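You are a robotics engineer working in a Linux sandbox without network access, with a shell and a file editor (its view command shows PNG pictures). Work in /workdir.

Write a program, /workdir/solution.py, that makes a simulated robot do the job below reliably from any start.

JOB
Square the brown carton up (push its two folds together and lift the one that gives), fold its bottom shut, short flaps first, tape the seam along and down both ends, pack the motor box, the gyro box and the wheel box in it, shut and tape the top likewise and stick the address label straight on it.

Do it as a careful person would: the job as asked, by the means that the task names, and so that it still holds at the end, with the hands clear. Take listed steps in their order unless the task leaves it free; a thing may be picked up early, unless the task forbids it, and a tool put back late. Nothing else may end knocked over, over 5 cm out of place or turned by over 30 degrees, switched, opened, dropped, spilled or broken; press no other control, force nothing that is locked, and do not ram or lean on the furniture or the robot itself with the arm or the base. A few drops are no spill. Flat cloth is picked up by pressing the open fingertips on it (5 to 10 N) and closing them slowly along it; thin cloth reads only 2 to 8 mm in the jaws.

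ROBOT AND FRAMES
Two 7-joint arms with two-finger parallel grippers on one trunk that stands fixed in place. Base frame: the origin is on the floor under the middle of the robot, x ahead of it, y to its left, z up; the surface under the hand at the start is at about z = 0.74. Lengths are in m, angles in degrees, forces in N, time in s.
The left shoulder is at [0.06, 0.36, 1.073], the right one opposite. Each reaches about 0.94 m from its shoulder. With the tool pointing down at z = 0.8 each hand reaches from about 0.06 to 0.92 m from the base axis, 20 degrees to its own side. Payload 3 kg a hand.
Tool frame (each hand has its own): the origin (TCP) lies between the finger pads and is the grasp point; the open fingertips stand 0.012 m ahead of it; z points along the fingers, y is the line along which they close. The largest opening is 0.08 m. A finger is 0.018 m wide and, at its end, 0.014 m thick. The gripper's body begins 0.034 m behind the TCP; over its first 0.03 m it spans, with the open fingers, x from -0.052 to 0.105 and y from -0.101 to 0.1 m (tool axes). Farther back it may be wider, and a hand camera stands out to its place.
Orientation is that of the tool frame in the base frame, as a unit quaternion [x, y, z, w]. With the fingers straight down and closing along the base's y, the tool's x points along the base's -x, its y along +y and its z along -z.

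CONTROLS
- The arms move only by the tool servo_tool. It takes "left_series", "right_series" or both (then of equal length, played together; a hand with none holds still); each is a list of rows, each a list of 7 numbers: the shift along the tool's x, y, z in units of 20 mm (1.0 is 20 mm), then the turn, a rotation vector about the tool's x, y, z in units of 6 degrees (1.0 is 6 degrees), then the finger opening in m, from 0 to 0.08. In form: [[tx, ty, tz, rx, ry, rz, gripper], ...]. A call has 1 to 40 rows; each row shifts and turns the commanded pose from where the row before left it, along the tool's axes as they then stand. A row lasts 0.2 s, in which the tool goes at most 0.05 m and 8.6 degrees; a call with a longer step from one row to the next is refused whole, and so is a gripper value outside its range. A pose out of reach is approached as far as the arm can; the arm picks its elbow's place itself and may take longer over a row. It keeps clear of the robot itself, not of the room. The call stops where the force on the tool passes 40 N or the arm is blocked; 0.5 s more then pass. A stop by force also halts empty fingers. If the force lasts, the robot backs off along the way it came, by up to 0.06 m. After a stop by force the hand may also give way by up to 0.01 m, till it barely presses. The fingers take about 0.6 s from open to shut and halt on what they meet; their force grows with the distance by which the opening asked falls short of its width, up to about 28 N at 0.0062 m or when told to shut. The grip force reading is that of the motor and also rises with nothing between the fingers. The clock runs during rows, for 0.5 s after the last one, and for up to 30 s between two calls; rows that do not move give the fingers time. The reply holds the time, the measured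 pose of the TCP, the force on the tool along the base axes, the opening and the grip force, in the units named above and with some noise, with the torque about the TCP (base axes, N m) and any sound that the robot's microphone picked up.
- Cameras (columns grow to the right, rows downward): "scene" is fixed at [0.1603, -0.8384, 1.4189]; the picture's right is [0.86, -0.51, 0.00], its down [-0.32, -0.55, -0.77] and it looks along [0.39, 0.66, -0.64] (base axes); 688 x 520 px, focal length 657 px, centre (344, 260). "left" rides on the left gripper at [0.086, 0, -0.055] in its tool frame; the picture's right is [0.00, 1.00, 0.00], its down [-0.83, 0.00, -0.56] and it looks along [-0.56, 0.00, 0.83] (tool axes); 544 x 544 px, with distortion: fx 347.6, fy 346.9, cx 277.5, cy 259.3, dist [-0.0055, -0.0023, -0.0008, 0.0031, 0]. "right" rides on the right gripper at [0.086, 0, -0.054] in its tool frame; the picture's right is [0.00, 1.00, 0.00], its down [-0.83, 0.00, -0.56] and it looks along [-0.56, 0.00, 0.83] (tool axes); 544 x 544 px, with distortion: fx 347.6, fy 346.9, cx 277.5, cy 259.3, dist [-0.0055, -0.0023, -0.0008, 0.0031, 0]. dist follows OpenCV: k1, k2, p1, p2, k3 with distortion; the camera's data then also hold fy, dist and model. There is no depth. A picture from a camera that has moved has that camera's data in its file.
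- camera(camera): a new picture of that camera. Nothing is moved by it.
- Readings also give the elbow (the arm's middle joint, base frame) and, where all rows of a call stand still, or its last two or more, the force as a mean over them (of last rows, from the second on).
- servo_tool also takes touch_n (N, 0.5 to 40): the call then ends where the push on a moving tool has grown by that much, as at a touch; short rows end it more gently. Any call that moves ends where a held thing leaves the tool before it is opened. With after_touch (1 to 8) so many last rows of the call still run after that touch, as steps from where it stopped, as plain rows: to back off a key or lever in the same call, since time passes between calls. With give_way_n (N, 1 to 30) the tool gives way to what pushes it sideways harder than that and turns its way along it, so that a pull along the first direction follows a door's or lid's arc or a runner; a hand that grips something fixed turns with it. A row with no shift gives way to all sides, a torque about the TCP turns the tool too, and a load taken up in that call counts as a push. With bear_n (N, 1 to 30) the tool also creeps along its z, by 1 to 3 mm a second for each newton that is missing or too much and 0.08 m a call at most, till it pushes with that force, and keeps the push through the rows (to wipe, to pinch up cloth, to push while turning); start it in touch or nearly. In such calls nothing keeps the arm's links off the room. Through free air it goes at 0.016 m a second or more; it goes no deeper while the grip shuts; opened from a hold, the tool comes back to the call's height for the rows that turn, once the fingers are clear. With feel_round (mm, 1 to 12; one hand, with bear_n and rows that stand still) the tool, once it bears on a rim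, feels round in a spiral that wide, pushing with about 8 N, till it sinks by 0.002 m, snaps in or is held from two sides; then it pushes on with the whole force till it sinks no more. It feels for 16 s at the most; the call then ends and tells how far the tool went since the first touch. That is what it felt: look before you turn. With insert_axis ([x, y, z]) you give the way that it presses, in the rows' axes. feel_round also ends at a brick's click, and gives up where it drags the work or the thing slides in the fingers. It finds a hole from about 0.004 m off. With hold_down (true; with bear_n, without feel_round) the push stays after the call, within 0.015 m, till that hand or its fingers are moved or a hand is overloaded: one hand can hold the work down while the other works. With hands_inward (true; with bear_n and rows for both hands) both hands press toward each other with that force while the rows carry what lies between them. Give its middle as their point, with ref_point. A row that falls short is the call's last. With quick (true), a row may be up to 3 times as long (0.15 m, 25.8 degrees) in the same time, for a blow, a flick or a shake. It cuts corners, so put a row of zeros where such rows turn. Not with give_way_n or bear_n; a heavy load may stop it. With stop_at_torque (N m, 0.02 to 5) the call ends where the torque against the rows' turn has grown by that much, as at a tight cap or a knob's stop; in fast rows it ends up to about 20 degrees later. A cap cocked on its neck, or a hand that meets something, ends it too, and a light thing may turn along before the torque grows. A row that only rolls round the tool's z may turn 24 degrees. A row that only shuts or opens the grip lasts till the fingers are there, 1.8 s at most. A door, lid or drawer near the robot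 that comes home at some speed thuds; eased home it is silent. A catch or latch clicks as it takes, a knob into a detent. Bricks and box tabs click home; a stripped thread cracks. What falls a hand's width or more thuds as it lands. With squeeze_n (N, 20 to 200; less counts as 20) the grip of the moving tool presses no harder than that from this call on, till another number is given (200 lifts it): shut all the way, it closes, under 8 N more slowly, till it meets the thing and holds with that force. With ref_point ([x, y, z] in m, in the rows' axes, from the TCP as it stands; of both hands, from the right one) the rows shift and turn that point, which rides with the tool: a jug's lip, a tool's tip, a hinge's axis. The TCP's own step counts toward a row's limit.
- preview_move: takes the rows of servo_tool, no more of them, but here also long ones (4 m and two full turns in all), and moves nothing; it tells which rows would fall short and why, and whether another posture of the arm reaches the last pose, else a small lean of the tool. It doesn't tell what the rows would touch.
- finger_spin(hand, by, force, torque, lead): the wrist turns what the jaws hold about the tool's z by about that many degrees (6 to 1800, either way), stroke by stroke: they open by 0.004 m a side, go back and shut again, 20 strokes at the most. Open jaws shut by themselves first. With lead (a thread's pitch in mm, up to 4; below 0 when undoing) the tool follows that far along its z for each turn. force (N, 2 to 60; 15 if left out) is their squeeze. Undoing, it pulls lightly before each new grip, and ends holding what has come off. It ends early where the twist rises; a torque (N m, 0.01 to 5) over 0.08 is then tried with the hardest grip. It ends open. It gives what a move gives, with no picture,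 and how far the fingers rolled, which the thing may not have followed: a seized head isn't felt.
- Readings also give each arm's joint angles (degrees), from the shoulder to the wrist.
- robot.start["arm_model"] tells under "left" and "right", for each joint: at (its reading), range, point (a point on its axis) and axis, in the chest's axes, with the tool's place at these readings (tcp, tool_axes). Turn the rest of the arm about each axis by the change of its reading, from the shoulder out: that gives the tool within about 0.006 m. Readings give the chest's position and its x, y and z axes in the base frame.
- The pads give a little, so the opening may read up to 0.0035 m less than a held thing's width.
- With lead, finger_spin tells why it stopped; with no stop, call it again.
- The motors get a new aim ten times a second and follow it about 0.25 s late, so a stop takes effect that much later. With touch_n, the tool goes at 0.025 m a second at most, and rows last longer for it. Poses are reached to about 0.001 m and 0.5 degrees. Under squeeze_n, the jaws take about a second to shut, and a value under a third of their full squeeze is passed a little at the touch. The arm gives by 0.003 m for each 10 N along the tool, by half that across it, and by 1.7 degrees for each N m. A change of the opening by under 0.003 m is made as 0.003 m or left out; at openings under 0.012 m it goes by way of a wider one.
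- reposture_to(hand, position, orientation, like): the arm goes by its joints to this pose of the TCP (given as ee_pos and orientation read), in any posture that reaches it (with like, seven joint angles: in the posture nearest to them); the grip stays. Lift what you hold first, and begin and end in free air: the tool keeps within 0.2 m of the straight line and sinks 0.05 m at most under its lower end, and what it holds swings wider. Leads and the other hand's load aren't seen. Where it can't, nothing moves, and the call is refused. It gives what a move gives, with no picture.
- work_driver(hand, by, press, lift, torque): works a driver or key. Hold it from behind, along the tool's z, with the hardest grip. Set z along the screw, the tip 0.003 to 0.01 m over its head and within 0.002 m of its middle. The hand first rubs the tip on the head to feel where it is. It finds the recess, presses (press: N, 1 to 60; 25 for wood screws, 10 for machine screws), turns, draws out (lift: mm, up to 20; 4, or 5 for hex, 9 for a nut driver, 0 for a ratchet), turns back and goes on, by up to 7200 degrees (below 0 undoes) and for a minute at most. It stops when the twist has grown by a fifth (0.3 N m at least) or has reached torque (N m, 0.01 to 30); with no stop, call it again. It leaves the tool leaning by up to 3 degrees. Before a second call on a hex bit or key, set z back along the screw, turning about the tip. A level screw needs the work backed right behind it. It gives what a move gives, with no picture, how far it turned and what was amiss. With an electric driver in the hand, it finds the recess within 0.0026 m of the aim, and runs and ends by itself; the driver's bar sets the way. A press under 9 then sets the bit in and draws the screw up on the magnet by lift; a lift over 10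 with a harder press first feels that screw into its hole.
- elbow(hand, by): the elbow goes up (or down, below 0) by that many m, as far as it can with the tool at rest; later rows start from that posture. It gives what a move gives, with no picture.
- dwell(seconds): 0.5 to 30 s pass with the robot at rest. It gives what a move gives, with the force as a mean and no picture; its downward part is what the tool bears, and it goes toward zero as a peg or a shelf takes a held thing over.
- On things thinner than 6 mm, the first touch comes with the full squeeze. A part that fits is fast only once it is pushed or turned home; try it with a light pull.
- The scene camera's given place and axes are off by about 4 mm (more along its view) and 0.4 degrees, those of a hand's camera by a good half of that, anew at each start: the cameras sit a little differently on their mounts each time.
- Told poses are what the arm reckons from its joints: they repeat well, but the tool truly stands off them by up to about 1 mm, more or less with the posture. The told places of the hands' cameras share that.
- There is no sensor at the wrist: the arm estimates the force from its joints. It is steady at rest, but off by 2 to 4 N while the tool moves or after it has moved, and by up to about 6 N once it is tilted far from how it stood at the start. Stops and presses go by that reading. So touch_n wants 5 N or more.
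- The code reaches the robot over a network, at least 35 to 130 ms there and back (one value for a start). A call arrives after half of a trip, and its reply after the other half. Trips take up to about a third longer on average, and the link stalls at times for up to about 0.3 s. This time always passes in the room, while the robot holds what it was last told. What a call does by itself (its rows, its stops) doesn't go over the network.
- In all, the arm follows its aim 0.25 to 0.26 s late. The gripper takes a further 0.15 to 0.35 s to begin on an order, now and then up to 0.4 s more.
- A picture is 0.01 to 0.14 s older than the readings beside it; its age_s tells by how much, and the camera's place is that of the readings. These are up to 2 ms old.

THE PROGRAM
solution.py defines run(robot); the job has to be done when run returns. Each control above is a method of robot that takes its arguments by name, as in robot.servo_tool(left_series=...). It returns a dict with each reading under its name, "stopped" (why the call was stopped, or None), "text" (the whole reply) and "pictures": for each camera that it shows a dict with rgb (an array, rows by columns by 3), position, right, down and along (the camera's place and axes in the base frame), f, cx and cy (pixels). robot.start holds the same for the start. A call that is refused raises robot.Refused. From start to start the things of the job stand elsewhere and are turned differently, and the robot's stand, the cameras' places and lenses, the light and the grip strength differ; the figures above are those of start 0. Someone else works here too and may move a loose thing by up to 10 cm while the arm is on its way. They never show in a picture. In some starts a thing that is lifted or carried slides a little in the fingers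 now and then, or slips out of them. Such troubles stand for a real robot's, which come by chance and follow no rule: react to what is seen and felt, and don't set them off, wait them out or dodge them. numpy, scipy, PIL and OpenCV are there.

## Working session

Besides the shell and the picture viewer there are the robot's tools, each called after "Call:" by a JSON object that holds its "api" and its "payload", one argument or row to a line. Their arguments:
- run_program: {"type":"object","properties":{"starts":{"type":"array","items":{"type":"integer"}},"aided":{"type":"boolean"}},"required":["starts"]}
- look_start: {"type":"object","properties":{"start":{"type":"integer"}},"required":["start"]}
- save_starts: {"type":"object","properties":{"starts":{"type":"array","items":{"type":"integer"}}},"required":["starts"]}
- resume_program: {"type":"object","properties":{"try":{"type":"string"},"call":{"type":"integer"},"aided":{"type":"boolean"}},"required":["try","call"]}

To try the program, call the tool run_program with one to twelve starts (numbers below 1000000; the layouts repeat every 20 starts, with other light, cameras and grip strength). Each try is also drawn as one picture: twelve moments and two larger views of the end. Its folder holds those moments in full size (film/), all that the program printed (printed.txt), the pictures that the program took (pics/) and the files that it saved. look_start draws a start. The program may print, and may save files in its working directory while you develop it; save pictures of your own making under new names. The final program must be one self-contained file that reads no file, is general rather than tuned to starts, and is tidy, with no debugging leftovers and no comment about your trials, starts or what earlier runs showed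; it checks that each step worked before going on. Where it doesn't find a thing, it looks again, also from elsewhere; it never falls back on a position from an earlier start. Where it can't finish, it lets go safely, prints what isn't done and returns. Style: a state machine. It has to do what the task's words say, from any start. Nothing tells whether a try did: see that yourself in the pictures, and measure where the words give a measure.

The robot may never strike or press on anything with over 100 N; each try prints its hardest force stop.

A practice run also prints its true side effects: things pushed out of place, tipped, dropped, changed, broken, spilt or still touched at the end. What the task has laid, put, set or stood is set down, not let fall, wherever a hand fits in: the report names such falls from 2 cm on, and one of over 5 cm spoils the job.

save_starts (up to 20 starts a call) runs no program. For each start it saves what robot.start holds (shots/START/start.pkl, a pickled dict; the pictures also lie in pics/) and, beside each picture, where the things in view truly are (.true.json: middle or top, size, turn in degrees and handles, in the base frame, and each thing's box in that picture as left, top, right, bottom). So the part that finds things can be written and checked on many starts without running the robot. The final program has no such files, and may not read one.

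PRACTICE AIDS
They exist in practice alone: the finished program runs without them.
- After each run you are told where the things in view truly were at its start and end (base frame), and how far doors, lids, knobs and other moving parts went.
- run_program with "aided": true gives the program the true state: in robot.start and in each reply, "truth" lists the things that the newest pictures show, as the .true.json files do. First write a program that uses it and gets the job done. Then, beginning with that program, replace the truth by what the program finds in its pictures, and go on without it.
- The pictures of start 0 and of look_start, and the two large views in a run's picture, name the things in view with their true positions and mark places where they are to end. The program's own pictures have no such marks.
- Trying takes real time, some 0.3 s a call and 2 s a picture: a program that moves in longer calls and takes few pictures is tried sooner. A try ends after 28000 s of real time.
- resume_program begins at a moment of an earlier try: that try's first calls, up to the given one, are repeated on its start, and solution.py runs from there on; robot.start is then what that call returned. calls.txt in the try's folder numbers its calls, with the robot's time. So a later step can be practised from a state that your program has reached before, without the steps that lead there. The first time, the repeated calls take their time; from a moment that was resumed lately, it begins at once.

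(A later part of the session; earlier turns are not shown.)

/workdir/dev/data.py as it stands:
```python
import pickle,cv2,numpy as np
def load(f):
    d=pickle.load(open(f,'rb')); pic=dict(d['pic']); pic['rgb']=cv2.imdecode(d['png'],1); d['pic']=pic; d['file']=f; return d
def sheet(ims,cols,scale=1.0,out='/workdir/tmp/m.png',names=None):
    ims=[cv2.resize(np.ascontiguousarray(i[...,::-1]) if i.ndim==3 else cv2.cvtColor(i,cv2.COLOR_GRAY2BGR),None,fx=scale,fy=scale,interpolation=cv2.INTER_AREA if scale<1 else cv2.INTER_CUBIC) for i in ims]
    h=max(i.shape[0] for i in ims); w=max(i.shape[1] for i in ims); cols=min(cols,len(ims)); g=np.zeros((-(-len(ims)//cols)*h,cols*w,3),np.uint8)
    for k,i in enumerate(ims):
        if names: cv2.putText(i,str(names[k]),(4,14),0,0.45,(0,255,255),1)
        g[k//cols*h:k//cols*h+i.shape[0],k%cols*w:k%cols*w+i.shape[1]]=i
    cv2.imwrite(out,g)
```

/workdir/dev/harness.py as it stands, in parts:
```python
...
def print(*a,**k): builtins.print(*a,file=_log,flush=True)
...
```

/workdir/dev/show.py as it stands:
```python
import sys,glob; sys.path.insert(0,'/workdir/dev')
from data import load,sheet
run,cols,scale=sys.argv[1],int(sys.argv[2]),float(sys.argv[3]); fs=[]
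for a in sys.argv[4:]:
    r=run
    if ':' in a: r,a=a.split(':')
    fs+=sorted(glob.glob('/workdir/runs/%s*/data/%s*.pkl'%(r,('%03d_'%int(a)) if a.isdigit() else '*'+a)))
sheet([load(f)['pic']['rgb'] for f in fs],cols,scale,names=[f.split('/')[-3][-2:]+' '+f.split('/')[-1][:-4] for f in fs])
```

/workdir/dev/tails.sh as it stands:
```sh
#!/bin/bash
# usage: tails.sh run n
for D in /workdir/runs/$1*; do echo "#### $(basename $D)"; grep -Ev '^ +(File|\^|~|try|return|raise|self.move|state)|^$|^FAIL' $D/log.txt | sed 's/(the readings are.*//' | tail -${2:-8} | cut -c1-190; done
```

```bash
cd /workdir && bash dev/tails.sh 066 50;  bash dev/tails.sh 067 50
```

```text
#### 066_start44
resumed /workdir/runs/065_start44/ck_129_tape.pkl
   roller 134 [104.  -5.  15.] give [ 8.1 -2.1 -2.4] off 0.0 0.0 [ 8.  1. -3.] 0.022
   roller 135 [104.  -4.  15.] give [ 6.6 -2.2 -1.5] off 1.8 0.0 [ 6.  2. -4.] 0.022
   SOUND 136 ['rip']
   roller 136 [104.  60.  15.] give [-1.2 -0.4  0.3] off 1.8 0.0 [ 0.  1. -2.] 0.022
   roller 137 [100.  60.  15.] give [-1.2 -0.6  1.1] off 1.8 0.0 [ 1.  2. -2.] 0.022
   roller 138 [96. 60. 15.] give [-1.   0.2  1. ] off 1.8 0.0 [ 1.  1. -3.] 0.022
   roller 139 [92. 60. 15.] give [-1.4 -0.4  0.9] off 1.8 0.0 [-0.  1. -3.] 0.022
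   roller 140 [88. 60. 15.] give [-1.3 -0.5  1. ] off 1.8 0.0 [ 0.  3. -3.] 0.022
   SOUND 141 ['rip']
   roller 141 [86. 53. 15.] give [-2.7  0.1  4.1] off 1.8 0.0 [0. 2. 3.] 0.022
   SOUND 142 ['rip']
   roller 142 [24. 53. 15.] give [-4.2  0.3  4. ] off 1.8 0.0 [1. 1. 6.] 0.022
   SOUND 146 ['rip, rip, rip']
   roller 146 [-87.  52. -46.] give [ 3.  -1.1  5.1] off 1.8 0.0 [3. 3. 5.] 0.022
   roller 147 [-105.   34.  -55.] give [-7.7  1.2 -4. ] off 1.8 0.0 [-7.  3. -0.] 0.022
   roller 148 [-105.   -1.  -55.] give [-7.1  1.7 -4.1] off 1.8 0.0 [-6.  1. -2.] 0.022
   SOUND 149 ['snap']
   roller 149 [-105.   -5.  -47.] give [-7.1  0.5 -3.8] off 1.8 0.0 [-4.  2. -3.] 0.022
   roller shift 1.8 slid 0.0 gap 22.0
   roller 150 [-95. 126.   0.] give [-0.1  0.1  0.5] off 1.8 0.0 [ 0.  2. -4.] 0.022
== put_gun_back call 152 t=336
== check_tape call 160 t=353
   163 carton at 0.557 -0.170 2 flaps 90 90 90 90 (92 92 90 90) err   0.0  -1.3   0.6 sh 90.4 q0.96
   166 taped False
   169 taped False
   172 taped False
check_tape: the tape does not hold the seam from end to end
  175 t=363  l[0.649 -0.031 1.082] F[-0 0 0] g79.9 j4=69| r[0.434 -0.296 1.082] F[-1 1 1] g79.9 j4=159|  bbf=90.3 fbf=90.5 lbf=92.1 lw=90.4 rbf=92.4 | C [0.555, -0.1, 0.853] yaw -179.0 tilt 
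      l [  20   34   12   69   15   83 -107] elbow [0.28 0.26 1.29]
      r [ -1 -40   6 159  25  47 -56] elbow [-0.08 -0.35  1.37]
end 175 363.4 not done: ['tape the bottom', 'pack the motor box', 'pack the gyro box', 'pack the wheel box', 'fold the top shut', 'tape the top', 'stick the label on']
#### 067_start42
resumed /workdir/runs/065_start42/ck_121_tape.pkl
   roller 126 [104.  -5.  15.] give [ 7.9 -1.6 -1.2] off 0.0 0.0 [ 5.  1. -5.] 0.0219
   roller 127 [104.  -4.  15.] give [ 6.6 -1.5 -0.6] off 1.6 0.0 [ 4.  2. -4.] 0.0219
   SOUND 128 ['rip']
   roller 128 [104.  60.  15.] give [ 0.5 -0.6  0.8] off 1.6 0.0 [ 0.  1. -5.] 0.0219
   roller 129 [100.  60.  15.] give [ 0.6 -0.9  0.7] off 1.6 0.0 [ 1.  1. -4.] 0.0219
   roller 130 [96. 60. 15.] give [ 0.3 -0.2  1.2] off 1.6 0.0 [ 0.  1. -5.] 0.0219
   roller 131 [92. 60. 15.] give [ 0.9 -0.5  0.9] off 1.6 0.0 [ 1.  1. -5.] 0.0219
   roller 132 [88. 60. 15.] give [ 1.3 -0.7  1. ] off 1.6 0.0 [-1.  0. -6.] 0.0219
   SOUND 133 ['rip']
   roller 133 [86. 53. 15.] give [-1.  -0.6  4.3] off 1.6 0.0 [2. 1. 4.] 0.0219
   SOUND 134 ['rip']
   roller 134 [24. 53. 15.] give [-2.4 -0.9  4.3] off 1.6 0.0 [2. 0. 3.] 0.0219
   SOUND 138 ['rip, rip, rip, rip']
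   roller 138 [-87.  52. -46.] give [4.8 0.1 4.9] off 1.6 0.0 [2. 2. 5.] 0.0219
   SOUND 139 ['rip']
   roller 139 [-105.   34.  -55.] give [-4.3  0.  -4.2] off 1.6 0.0 [-6.  2. -3.] 0.0221
   SOUND 140 ['rip']
   roller 140 [-105.   33.  -55.] give [-4.6  1.  -4.1] off 4.0 0.0 [-8.  2. -4.] 0.0222
   roller 141 [-105.   32.  -55.] give [-5.3  0.5 -4.7] off 6.2 0.0 [-7.  1. -3.] 0.0226
   SOUND 142 ['rip']
   roller 142 [-105.   -1.  -55.] give [-4.4  0.2 -4.6] off 6.2 0.0 [-6.  1. -2.] 0.0226
   SOUND 143 ['snap']
   roller 143 [-105.   -5.  -47.] give [-3.6 -0.3 -3.3] off 6.2 0.0 [-5.  1. -4.] 0.0226
   roller shift 6.2 slid 0.0 gap 22.6
   roller 144 [-95. 126.   0.] give [ 1.9 -0.8 -0.1] off 6.2 0.0 [-1. -0. -4.] 0.0219
== put_gun_back call 146 t=322
== check_tape call 154 t=338
   157 carton at 0.515 -0.100 18 flaps 90 90 90 90 (94 91 90 90) err  -1.0  -1.0   0.1 sh 87.1 q0.95
   160 taped True
== turn_over call 161 t=346
end 161 346.5 not done: ['pack the motor box', 'pack the gyro box', 'pack the wheel box', 'fold the top shut', 'tape the top', 'stick the label on']
```

```bash
cd /workdir && python3 dev/show.py 066 4 0.9 066:165 066:166 067:159 067:160; python3 - <<'E'
from PIL import Image
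import glob
fs=sorted(glob.glob('/workdir/runs/066_start44/film/*')); print([f.split('/')[-1] for f in fs])
E
```

```text
['00_0s.png', '01_23s.png', '02_49s.png', '03_68s.png', '04_94s.png', '05_126s.png', '06_150s.png', '07_191s.png', '08_232s.png', '09_278s.png', '10_345s.png', '11_364s.png']
```

View /workdir/tmp/m.png

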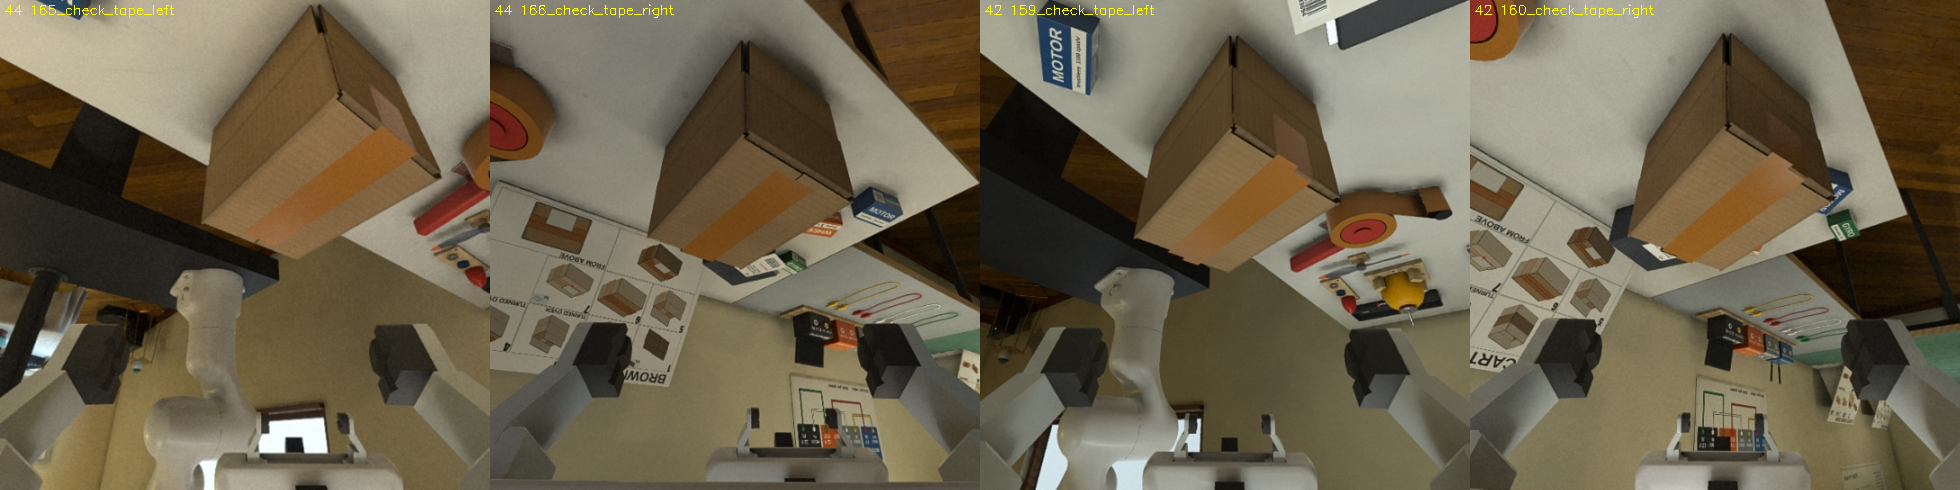

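View /workdir/runs/066_start44/film.png

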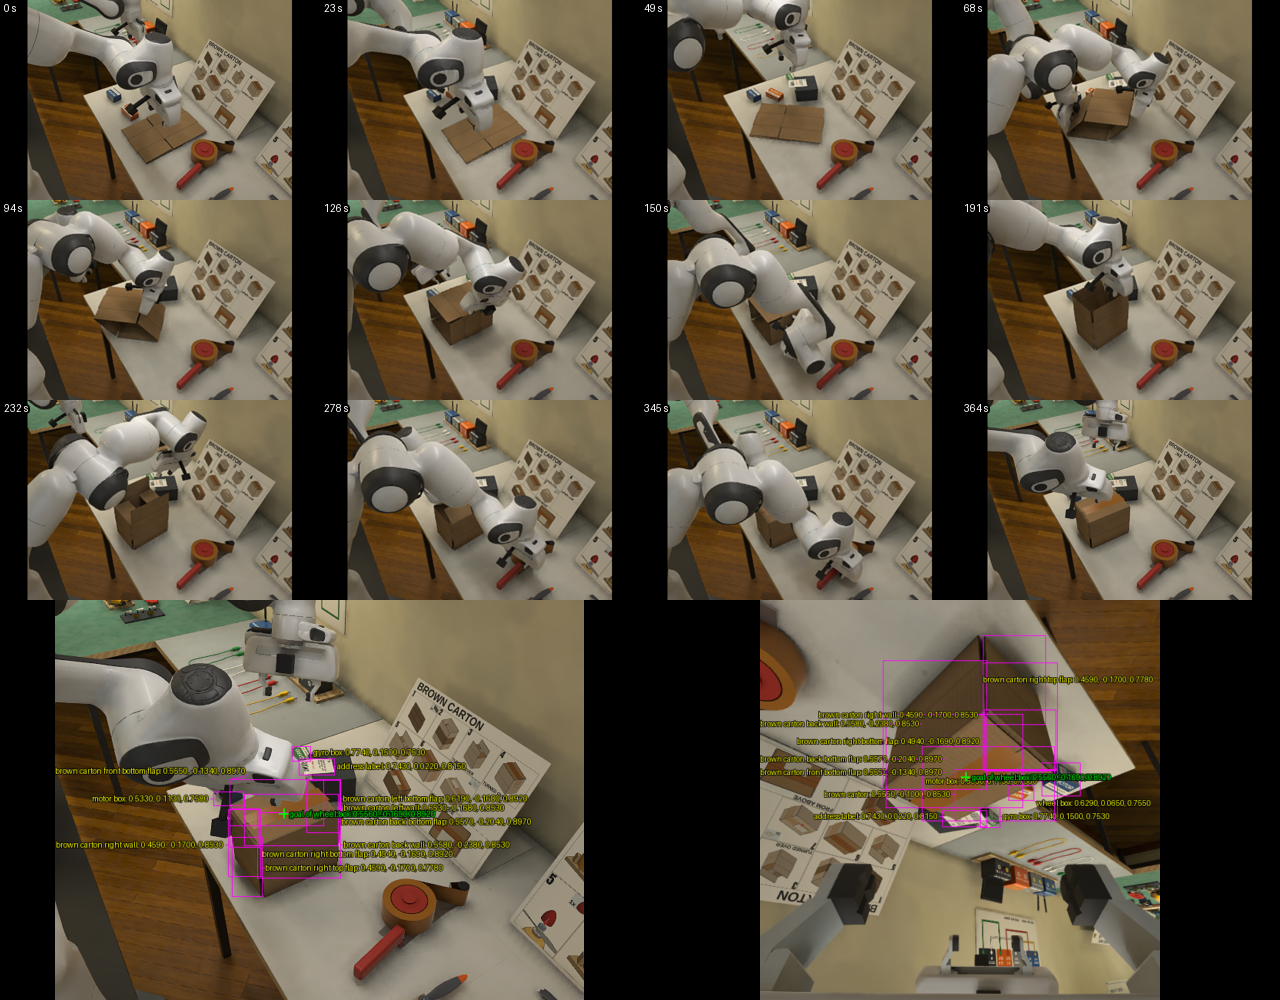

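```bash
cd /workdir; wc src/*; cat src/a_base.py src/b_arms.py src/c_moves.py
```

```text
  160   519  4037 src/a_base.py
  197  1083  9525 src/b_arms.py
  200  1307  8546 src/c_moves.py
  347  2212 17362 src/d_eyes.py
  266  1791 15050 src/e_room.py
  570  2686 28045 src/f_job.py
 1740  9598 82565 total
"""Square, shut, tape, pack, close and label a carton with two arms."""

import math
import re
from collections import Counter
from contextlib import contextmanager, suppress
from typing import NamedTuple

import cv2
import numpy as np
from scipy.optimize import least_squares, minimize
from scipy.spatial.transform import Rotation

# ---------------------------------------------------------------- geometry

X, Y, Z = np.eye(3)
ORIGIN = np.zeros(3)


def vec(*values):
    return np.array(values, float)


def unit(v):
    return v / np.linalg.norm(v)


def sin(degrees):
    return math.sin(math.radians(degrees))


def cos(degrees):
    return math.cos(math.radians(degrees))


def wrap(degrees, period=360):
    """The equal angle nearest to zero."""
    return (degrees + period / 2) % period - period / 2


def heading(v):
    return math.degrees(math.atan2(v[1], v[0]))


def span(start, stop, step):
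    """Values after start, up to stop, at most step apart."""
    count = max(1, math.ceil(abs(stop - start) / step - 1e-9))
    return np.linspace(start, stop, count + 1)[1:]


def turned(axis, degrees):
    return cv2.Rodrigues(axis * math.radians(degrees))[0]


def axes(z, x):
    """The orientation with that z axis and its x axis nearest to x."""
    z = unit(z)
    x = unit(x - z * (x @ z))
    return np.column_stack([x, np.cross(z, x), z])


class Pose(NamedTuple):
    p: np.ndarray
    R: np.ndarray

    def __call__(self, points):
        return self.p + np.asarray(points) @ self.R.T

    def __matmul__(self, other):
        return Pose(self(other.p), self.R @ other.R)

    def inverse(self):
        return Pose(-self.p @ self.R, self.R.T)

    def shifted(self, shift):
        return Pose(self.p + shift, self.R)

    def blend(self, other, share):
        turn = Rotation.from_matrix(self.R.T @ other.R).as_rotvec()
        return Pose(self.p + share * (other.p - self.p), self.R @ cv2.Rodrigues(share * turn)[0])

    def angle_to(self, other):
        return math.degrees(math.acos(np.clip((np.trace(self.R.T @ other.R) - 1) / 2, -1, 1)))

    @property
    def yaw(self):
        return heading(self.R[:, 0])


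def place(x, y, z, yaw=0.0):
    return Pose(vec(x, y, z), turned(Z, yaw))


def twist(axis, degrees):
    return Pose(ORIGIN, turned(axis, degrees))


def apart(a, b):
    return np.linalg.norm((a.p - b.p)[:2])


def circle(radius, count=48):
    return np.array([vec(radius * cos(angle), radius * sin(angle), 0) for angle in np.arange(count) * 360 / count])


def put(own, point, R):
    """The pose with orientation R whose own point lies at point."""
    return Pose(point - R @ own, R)


# ---------------------------------------------------------------- the things

TABLE = 0.74

# The carton's frame lies in the middle of its walls, x along the seam, z toward the end in work.
LENGTH, WIDTH = 0.095, 0.0675  # half of the inside
BOARD = 0.0035
FLAP = 0.067
SHORT_HINGE, LONG_HINGE, LID = 0.0415, 0.0455, 0.0465
ON_SIDE, ON_FLAPS, ON_BOTTOM = TABLE + 0.071, TABLE + 0.113, TABLE + LID  # heights of that middle
FLAT_LENGTH, FLAT_WIDTH = LENGTH + WIDTH, 0.1115

BOXES = {"motor box": vec(0.068, 0.048, 0.036), "gyro box": vec(0.060, 0.042, 0.026),
         "wheel box": vec(0.086, 0.045, 0.030)}

# The gun's frame lies where its handle is gripped, x toward the roller, y toward the roll.
GUN_HEIGHT = TABLE + 0.029
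ROLLER = vec(0.194, -0.033, 0)
ROLL, ROLL_RADIUS = vec(0.0875, 0.0265, 0), 0.055
TAIL = 0.052  # of tape down each end

LEAFLET_LEAN = 36


class Trouble(Exception):
    """A step did not go as it should."""


class OutOfReach(Trouble):
    """A hand fell short of a pose."""

    def __str__(self):
        return f"the {self.args[0]} hand fell short"


class Lost(Trouble):
    """A thing has slipped out of the hands."""


class Unseen(Trouble):
    """A thing was not found in the pictures."""

    def __str__(self):
        return f"the {self.args[0]} was not found"


def expect(condition, trouble, kind=Trouble):
    if not condition:
        raise kind(trouble)


# ---------------------------------------------------------------- the arms

HANDS = LEFT, RIGHT = "left", "right"
SIDE = {LEFT: 1, RIGHT: -1}
SHOULDER = {hand: vec(0.06, 0.36 * SIDE[hand], 1.073) for hand in HANDS}
DOWN = axes(-Z, -X)
WRIST_MIDDLE = -45
CLEAR_HEIGHT = 1.04
PARK = {LEFT: Pose(vec(0.44, 0.24, 1.08), DOWN), RIGHT: Pose(vec(0.46, -0.42, 1.08), DOWN)}
PARK_JOINTS = {LEFT: [18, -25, 0, 145, 0, 60, 18], RIGHT: [-9, -24, 0, 144, 0, 60, -9]}
ELBOW_OUT = [-38, 36, 58, 96, -15, 80, -78]  # of the right arm, so that the left hand can work beside its forearm
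WRIST_ACROSS = [45, 0, 0, 140, 115, 30, -135]  # of the left arm, so that its hand can point to the right


def lean_and_spin(R):
    """Splits an orientation into a lean from the vertical and a spin from DOWN."""
    axis = np.cross(-Z, R[:, 2])
    size = np.linalg.norm(axis)
    lean = axis / size * math.atan2(size, -R[2, 2]) if size > 1e-9 else ORIGIN
    return lean, heading(-cv2.Rodrigues(-lean)[0] @ R[:, 0])


def wrist_angle(hand, pose, near=WRIST_MIDDLE):
    """About what the last joint reads at that pose, and the spin that goes with it."""
    bearing = heading(pose.p - SHOULDER[hand])
    angle = near + wrap(SIDE[hand] * (lean_and_spin(pose.R)[1] - bearing) - near)
    return angle, bearing + SIDE[hand] * angle


def within_reach(hand, pose):
    """That pose, drawn in or out if the arm would be stretched or folded up."""
    arm = pose(-0.23 * Z) - SHOULDER[hand]
    out, limits = math.hypot(*arm[:2]), np.sqrt(np.maximum(vec(0.3, 0.76) ** 2 - arm[2] ** 2, 0))
    return pose.shifted((np.clip(out, *limits) - out) * unit(arm * (X + Y)))


class Arms:
    """Moves the hands through poses given in the base frame."""

    def __init__(self, robot):
        self.robot = robot
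        self.reading = robot.start
        self.aim = {hand: self.pose(hand) for hand in HANDS}
        self.opening = {hand: float(np.clip(self.gap(hand), 0, 0.08)) for hand in HANDS}
        self.heard = ""
        self.trail = []

    def pose(self, hand):
        turn = Rotation.from_quat(self.reading[hand + "_orientation"])
        return Pose(vec(*self.reading[hand + "_ee_pos"]), turn.as_matrix())

    def gap(self, hand):
        return self.reading[hand + "_finger_gap"]

    def holds(self, hand):
        """Whether the shut fingers are kept apart by something thick."""
        return self.opening[hand] == 0 and self.gap(hand) > 0.012

    def squeeze(self):
        """By how much a thing between the hands keeps them farther apart than they were told to be."""
        return np.linalg.norm(self.pose(LEFT).p - self.pose(RIGHT).p) - np.linalg.norm(self.aim[LEFT].p - self.aim[RIGHT].p)

    def order(self, control, **arguments):
        try:
            self.reading = getattr(self.robot, control)(**arguments)
        except self.robot.Refused as refusal:
            raise Trouble(f"the robot refused: {refusal}") from None
        self.heard += " ".join(str(value) for key, value in self.reading.items() if "heard" in key)

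    def dwell(self, seconds):
        self.order("dwell", seconds=seconds)

    def settle(self, hands=HANDS):
        """Takes the measured poses for the commanded ones."""
        for hand in hands:
            self.aim[hand] = self.pose(hand)

    def rows(self, hand, poses):
        rows, last = [], self.aim[hand]
        for pose in poses:
            step = last.inverse() @ pose
            turn = Rotation.from_matrix(step.R).as_rotvec(degrees=True)
            rows.append([*map(float, step.p / 0.02), *map(float, turn / 6), self.opening[hand]])
            last = pose
        return rows

    def play(self, paths, **options):
        """One row for each pose. Tells whether a touch that was asked for ended it."""
        count = len(next(iter(paths.values())))
        for first in range(0, count, 40):
            part = {hand: path[first:first + 40] for hand, path in paths.items()}
            holding = [hand for hand in part if self.holds(hand)]
            self.order("servo_tool", **{hand + "_series": self.rows(hand, path) for hand, path in part.items()}, **options)
            stopped = self.reading["stopped"] or ""
            row = re.search(r"row (\d+)", stopped)
            gone = int(row[1]) - 1 if row else 40
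            self.trail.append(({hand: [self.aim[hand], *path[:gone]] for hand, path in part.items()}, dict(self.opening)))
            self.aim.update({hand: path[-1] for hand, path in part.items()})
            touched = "touch_n" in options and "force on the tool" in stopped
            short = [hand for hand in part if hand + " hand out of reach" in self.reading["text"]]
            if stopped or short:
                self.settle(HANDS if stopped and "changed by" not in stopped else part)
            expect(all(map(self.holds, holding)), "a thing has slipped out of the fingers", Lost)
            if touched:
                return True
            expect(not stopped, "a move was " + stopped.split(";")[0].split(" (the")[0])
            if short:
                raise OutOfReach(short[0])
        return False

    def move(self, ways, opening=None, step=0.04, turn=8, **options):
        """Straight lines from pose to pose; with two hands, their poses are reached together."""
        if opening is not None:
            self.opening.update({hand: float(opening) for hand in ways})
        paths = {hand: [] for hand in ways}
        now = {hand: self.aim[hand] for hand in ways}
        for goals in zip(*ways.values()):
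            goals = dict(zip(ways, goals))
            size = max(max(np.linalg.norm(goal.p - now[hand].p) / step, goal.angle_to(now[hand]) / turn)
                       for hand, goal in goals.items())
            for hand, goal in goals.items():
                paths[hand] += [now[hand].blend(goal, share) for share in span(0, 1, 1 / max(size, 1))]
            now = goals
        return self.play(paths, **options)

    def shift(self, hands, by, **options):
        return self.move({hand: [self.aim[hand].shifted(by)] for hand in hands}, **options)

    def grip(self, hand, opening):
        self.opening[hand] = float(opening)
        self.order("servo_tool", **{hand + "_series": self.rows(hand, [self.aim[hand]])})
        self.trail.append(({hand: [self.aim[hand]]}, dict(self.opening)))

    @contextmanager
    def undone_on_trouble(self):
        """If something goes wrong within, the hands go back the way they came, and so put back what they hold."""
        self.trail = []
        try:
            yield
        except Lost:
            raise
        except Trouble:
            for ways, openings in self.trail[::-1]:
                for hand in ways:
                    if self.opening[hand] != openings[hand]:
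                        self.grip(hand, openings[hand])
                self.move({hand: way[::-1] for hand, way in ways.items()}, step=0.02, turn=8.5)
            raise

    def flight(self, hand, goal, height):
        """Up, over and down, turning the way that the wrist allows."""
        start = self.aim[hand]
        spins = (wrist_angle(hand, start, self.reading[hand + "_joint angles"][6])[1],
                 wrist_angle(hand, goal)[1])
        leans = lean_and_spin(start.R)[0], lean_and_spin(goal.R)[0]
        ends = [pose.shifted(Z * max(0, height - pose.p[2])) for pose in (start, goal)]
        size = max(np.linalg.norm(ends[1].p - ends[0].p) / 0.045,
                   math.hypot(spins[1] - spins[0], math.degrees(np.linalg.norm(leans[1] - leans[0]))) / 7.5)
        over = [Pose(ends[0].p + share * (ends[1].p - ends[0].p),
                     cv2.Rodrigues(leans[0] + share * (leans[1] - leans[0]))[0]
                     @ turned(Z, spins[0] + share * (spins[1] - spins[0])) @ DOWN)
                for share in span(0, 1, 1 / max(size, 1))]
        return [ends[0]], over, [goal]

    def fly(self, goals, opening, height):
        ways = {hand: [] for hand in goals}
        for legs in zip(*(self.flight(hand, goal, height) for hand, goal in goals.items())):
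            count = max(map(len, legs))
            for hand, leg in zip(goals, legs):
                ways[hand] += leg + leg[-1:] * (count - len(leg))
        self.move(ways, opening=opening, step=0.048, turn=8.4)

    def travel(self, goals, opening=None, height=CLEAR_HEIGHT):
        """Takes hands through free air, above that height; an arm that runs into a joint's end starts anew from its park."""
        try:
            self.fly(goals, opening, height)
        except OutOfReach as short:
            hand, = short.args
            self.reposture(hand, PARK[hand], PARK_JOINTS[hand])
            self.fly(goals, opening, height)

    def reposture(self, hand, pose, joints):
        """Takes a hand to that pose, with the arm's joints about at those angles."""
        self.order("reposture_to", hand=hand, position=pose.p.tolist(), like=joints,
                   orientation=Rotation.from_matrix(pose.R).as_quat().tolist())
        if self.reading["stopped"]:
            self.settle()
            raise Trouble(f"the {hand} arm was stopped while it changed its posture")
        self.aim[hand] = pose

    def park(self, hands=HANDS):
        """Takes the hands out of the way, and elbows that have wandered back to their usual places."""
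        self.travel({hand: PARK[hand] for hand in hands})
        for hand in hands:
            if np.abs(vec(*self.reading[hand + "_joint angles"]) - PARK_JOINTS[hand]).max() > 15:
                self.reposture(hand, PARK[hand], PARK_JOINTS[hand])

# ---------------------------------------------------------------- where the hands go
# Each function gives hand poses in the frame of the thing that is worked on.

NEAR_EDGE, FAR_EDGE = vec(0.009, 0, 0.012), vec(-0.009, 0, 0.012)  # of the fingertips, as from the camera
GUN_GRIP = Pose(ORIGIN, np.diag([-1.0, 1, -1]))
CLAMP_OPENING, HOLD_OPENING, SHORT_OPENING = 0.03, 0.042, 0.055
GRASP_SLACK = 0.02  # by which the jaws are wider than a box
FAR_LEAN = 15  # of the gun at the carton's far end


def leaning(push, degrees, camera):
    """Fingers down and tipped toward push; camera tells the side on which the camera rides."""
    return axes(push * sin(degrees) - Z * cos(degrees), camera)


def at(frame, beats):
    """Turns a list of {hand: pose in that frame} into {hand: list of poses in the base frame}."""
    return {hand: [frame @ beat[hand] for beat in beats] for hand in beats[0]}


def backstop(rise=0.0):
    """The left fingertips behind the flat carton's left fold."""
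    return put(FAR_EDGE, vec(-FLAT_LENGTH - 0.0075, 0, rise), leaning(X, 5, -X))


def at_fold(x, z):
    """The right fingertips at the flat carton's right fold."""
    return put(NEAR_EDGE, vec(x, 0, z), leaning(-X, 20, -X))


def at_both_folds():
    return {LEFT: backstop(0.007), RIGHT: at_fold(FLAT_LENGTH + 0.01, 0.0082)}


def opening_arc(angle):
    """Where the right fold is led while the walls stand at that angle, and how the backstop rises.

    Past the ride angle the left wall leans on the left hand's body, and the carton slides away from it.
    """
    ride, arm = 49.7, 0.0625
    leaned = np.clip(angle, ride, 98)
    x = 0.138 + 2 * WIDTH * (cos(angle) - 1) + np.interp(angle, (10, 30), (0, 0.008)) + arm * (cos(ride) - cos(leaned))
    z = 0.0082 + 2 * WIDTH * (sin(angle) - 0.035) - np.interp(angle, (50, 60), (0, 0.002))
    return x, z, arm * (sin(leaned) - sin(ride))


def tube_hold(gap, rise=0.0):
    """Both hands from above on the end walls of the squared tube, which lies with its top flaps toward y.

    They are rolled, so that the two fingertips of each bear at different heights and keep the walls upright.
    """
    reach = LENGTH + BOARD + gap
    return {LEFT: put(FAR_EDGE, vec(-reach, 0, 0.044 + rise), turned(X, 20) @ leaning(X, 22, -X)),
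            RIGHT: put(NEAR_EDGE, vec(reach, 0, 0.044 + rise), turned(X, -20) @ leaning(-X, 22, -X))}


def tube_clamp(gap):
    """Both hands from the sides on the tube's end walls, rolled so that they can tip it a quarter turn."""
    down = Y * sin(55) - Z * cos(55)
    return {hand: put(NEAR_EDGE, vec(0, -0.018, 0.038) - inward * (LENGTH + BOARD + gap),
                      axes(inward * cos(18) + down * sin(18), inward))
            for hand, inward in ((LEFT, X), (RIGHT, -X))}


def flap_pinch(rise=0.0):
    """The right hand astride the upright right long flap."""
    return Pose(vec(0, -WIDTH - BOARD / 2, LONG_HINGE + FLAP - 0.016 + rise), DOWN)



def on_short_flaps(inside, height):
    """Each hand astride an end wall, its inner fingertip that far inside and above the hinge."""
    beat = {}
    for hand, inward in ((LEFT, X), (RIGHT, -X)):
        R = leaning(inward, 18, SIDE[hand] * Y) @ turned(Y, -18)
        finger = vec(0, math.copysign(SHORT_OPENING / 2, R[:, 1] @ inward), 0.012)
        beat[hand] = put(finger, inward * (inside - LENGTH) + Z * (SHORT_HINGE + height), R)
    return beat


def on_long_flaps(angle, rise=0.0):
    """The fingertips on the outside of the long flaps, folded in by that angle."""
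    beat = {}
    for hand in HANDS:
        inward = -SIDE[hand] * Y
        R = leaning(inward, 22, -inward)
        along, face = inward * sin(angle) + Z * cos(angle), Z * sin(angle) - inward * cos(angle)
        reach = FLAP * along + 0.019 * R[:, 2] if angle < -22 else 0.048 * along
        point = -inward * WIDTH + Z * (LONG_HINGE + rise) + reach + BOARD * face - SIDE[hand] * 0.02 * X
        beat[hand] = put(FAR_EDGE, point, R)
    return beat


def in_long_flaps(angle, rise=0.0):
    """The fingertips on the inside of the long flaps, folded in by that angle."""
    beat = {}
    for hand in HANDS:
        inward = -SIDE[hand] * Y
        point = (-inward * WIDTH + Z * (LONG_HINGE + rise) - SIDE[hand] * 0.02 * X
                 + 0.05 * (inward * sin(angle) + Z * cos(angle)))
        beat[hand] = put(NEAR_EDGE, point, leaning(inward, 20, -inward))
    return beat


def on_both_short_flaps(rise):
    """The left fingertips on both short flaps, out of the right long flap's sweep."""
    return put(NEAR_EDGE, vec(0, 0.04, SHORT_HINGE + rise), leaning(-Y, 12, Y))


def box_grip(size, rise=0.0):
    """A hand on the box's upper rim, a little toward the end at which its camera rides."""
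    return Pose(vec(-0.014, 0, size[2] / 2 + 0.003 + rise), DOWN)


def in_carton(end, height):
    """A hand between the short flaps, toward that end (1 is far, -1 near), its camera toward the other."""
    return Pose(vec(0.029 * end, 0, height), axes(-Z, -end * X))


def across_seam(rise):
    """The left fingertips on both long flaps, near the robot's end, the wrist away from the right arm."""
    push = vec(cos(50), -sin(50), 0)
    return put(NEAR_EDGE, vec(-0.06, 0, LID + rise), leaning(push, 30, -push))


def beside_seam(rise):
    """The left fingertips on the left edge of the lid, out of the gun's way."""
    return put(NEAR_EDGE, vec(-0.01, 0.058, LID + rise), leaning(-Y, 30, Y))


def gun_at(x, z, lean):
    """The gun with its roller there, running toward the robot, its handle leaning back by that angle."""
    nose, roll = -Z * cos(lean) - X * sin(lean), X * cos(lean) - Z * sin(lean)
    return put(ROLLER, vec(x, 0, z), np.column_stack([nose, roll, np.cross(nose, roll)]))


def gun_way(*stations):
    """Poses of the gun through stations of (x, z, lean), close enough to keep the roller on its line."""
    poses = []
    for start, stop in zip(stations, stations[1:]):
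        start, stop = vec(*start), vec(*stop)
        size = max(math.hypot(*(stop - start)[:2]) / 0.007, abs(stop[2] - start[2]) / 3, 1)
        poses += [gun_at(*(start + share * (stop - start))) for share in span(0, 1, 1 / size)]
    return poses


def side_clamp(lean, gap):
    """Both hands on the long walls of the carton standing upright, leaning from above by that angle.

    With a lean below 0 they lean from below, and the fingertips' other edge bears.
    """
    beat = {}
    for hand in HANDS:
        inward = -SIDE[hand] * Y
        R = axes(inward * cos(lean) - Z * sin(lean), Z)
        edge, height = (NEAR_EDGE, 0.022) if lean >= 0 else (FAR_EDGE, 0.004)
        beat[hand] = put(edge, height * Z - inward * (WIDTH + BOARD + gap), R)
    return beat


CAMERA = Pose(vec(0.086, 0, -0.055), Rotation.from_matrix(
    np.column_stack([Y, vec(-0.828, 0, -0.561), vec(-0.561, 0, 0.828)])).as_matrix())


def viewpoint(target, bearing, elevation, distance):
    """The hand whose camera sees the target from that bearing, clear of its own fingers."""
    back = vec(cos(bearing), sin(bearing), 0)
    eye = target + distance * (back * cos(elevation) + Z * sin(elevation))
    along = -back * cos(elevation - 8) - Z * sin(elevation - 8)
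    return Pose(eye, axes(along, np.cross(back, Z))) @ CAMERA.inverse()



def on_label(x, z, pitch):
    """The left hand holding the label by the end from which the frame's x runs."""
    return Pose(vec(x, 0, z), axes(X * cos(pitch) - Z * sin(pitch), Y))


def label_press(x, z, lean=0):
    """The right fingertips side by side on the label, leaning away from the left hand."""
    return put(NEAR_EDGE if lean else 0.012 * Z, vec(x, 0, z), leaning(-X, lean, X))


def above(point, attempt=0):
    """A viewpoint over that point of the table; each further attempt looks from elsewhere."""
    bearing, elevation = ((180, 76), (150, 68), (210, 68))[attempt % 3]
    return viewpoint(vec(np.clip(point[0], 0.42, 0.7), point[1], TABLE), bearing, elevation, 0.42)


def around(pose, attempt=0):
    """Viewpoints for both hands, across opposite corners of the carton."""
    bearing = 65 + wrap(pose.yaw - 15, 90) + (0, -18, 18)[attempt % 3]
    return {hand: viewpoint(pose.p, bearing - 180 * (hand == RIGHT), 48, 0.33 + 0.03 * (attempt > 0)) for hand in HANDS}


def facing_ends(pose, attempt=0):
    """Viewpoints from which the left hand sees the carton's lid and far end, the right hand its lid and near end."""
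    bearing = pose.yaw + (36, 28, 44)[attempt % 3]
    return {hand: viewpoint(pose.p, bearing - 180 * (hand == RIGHT), 42, 0.37) for hand in HANDS}
```

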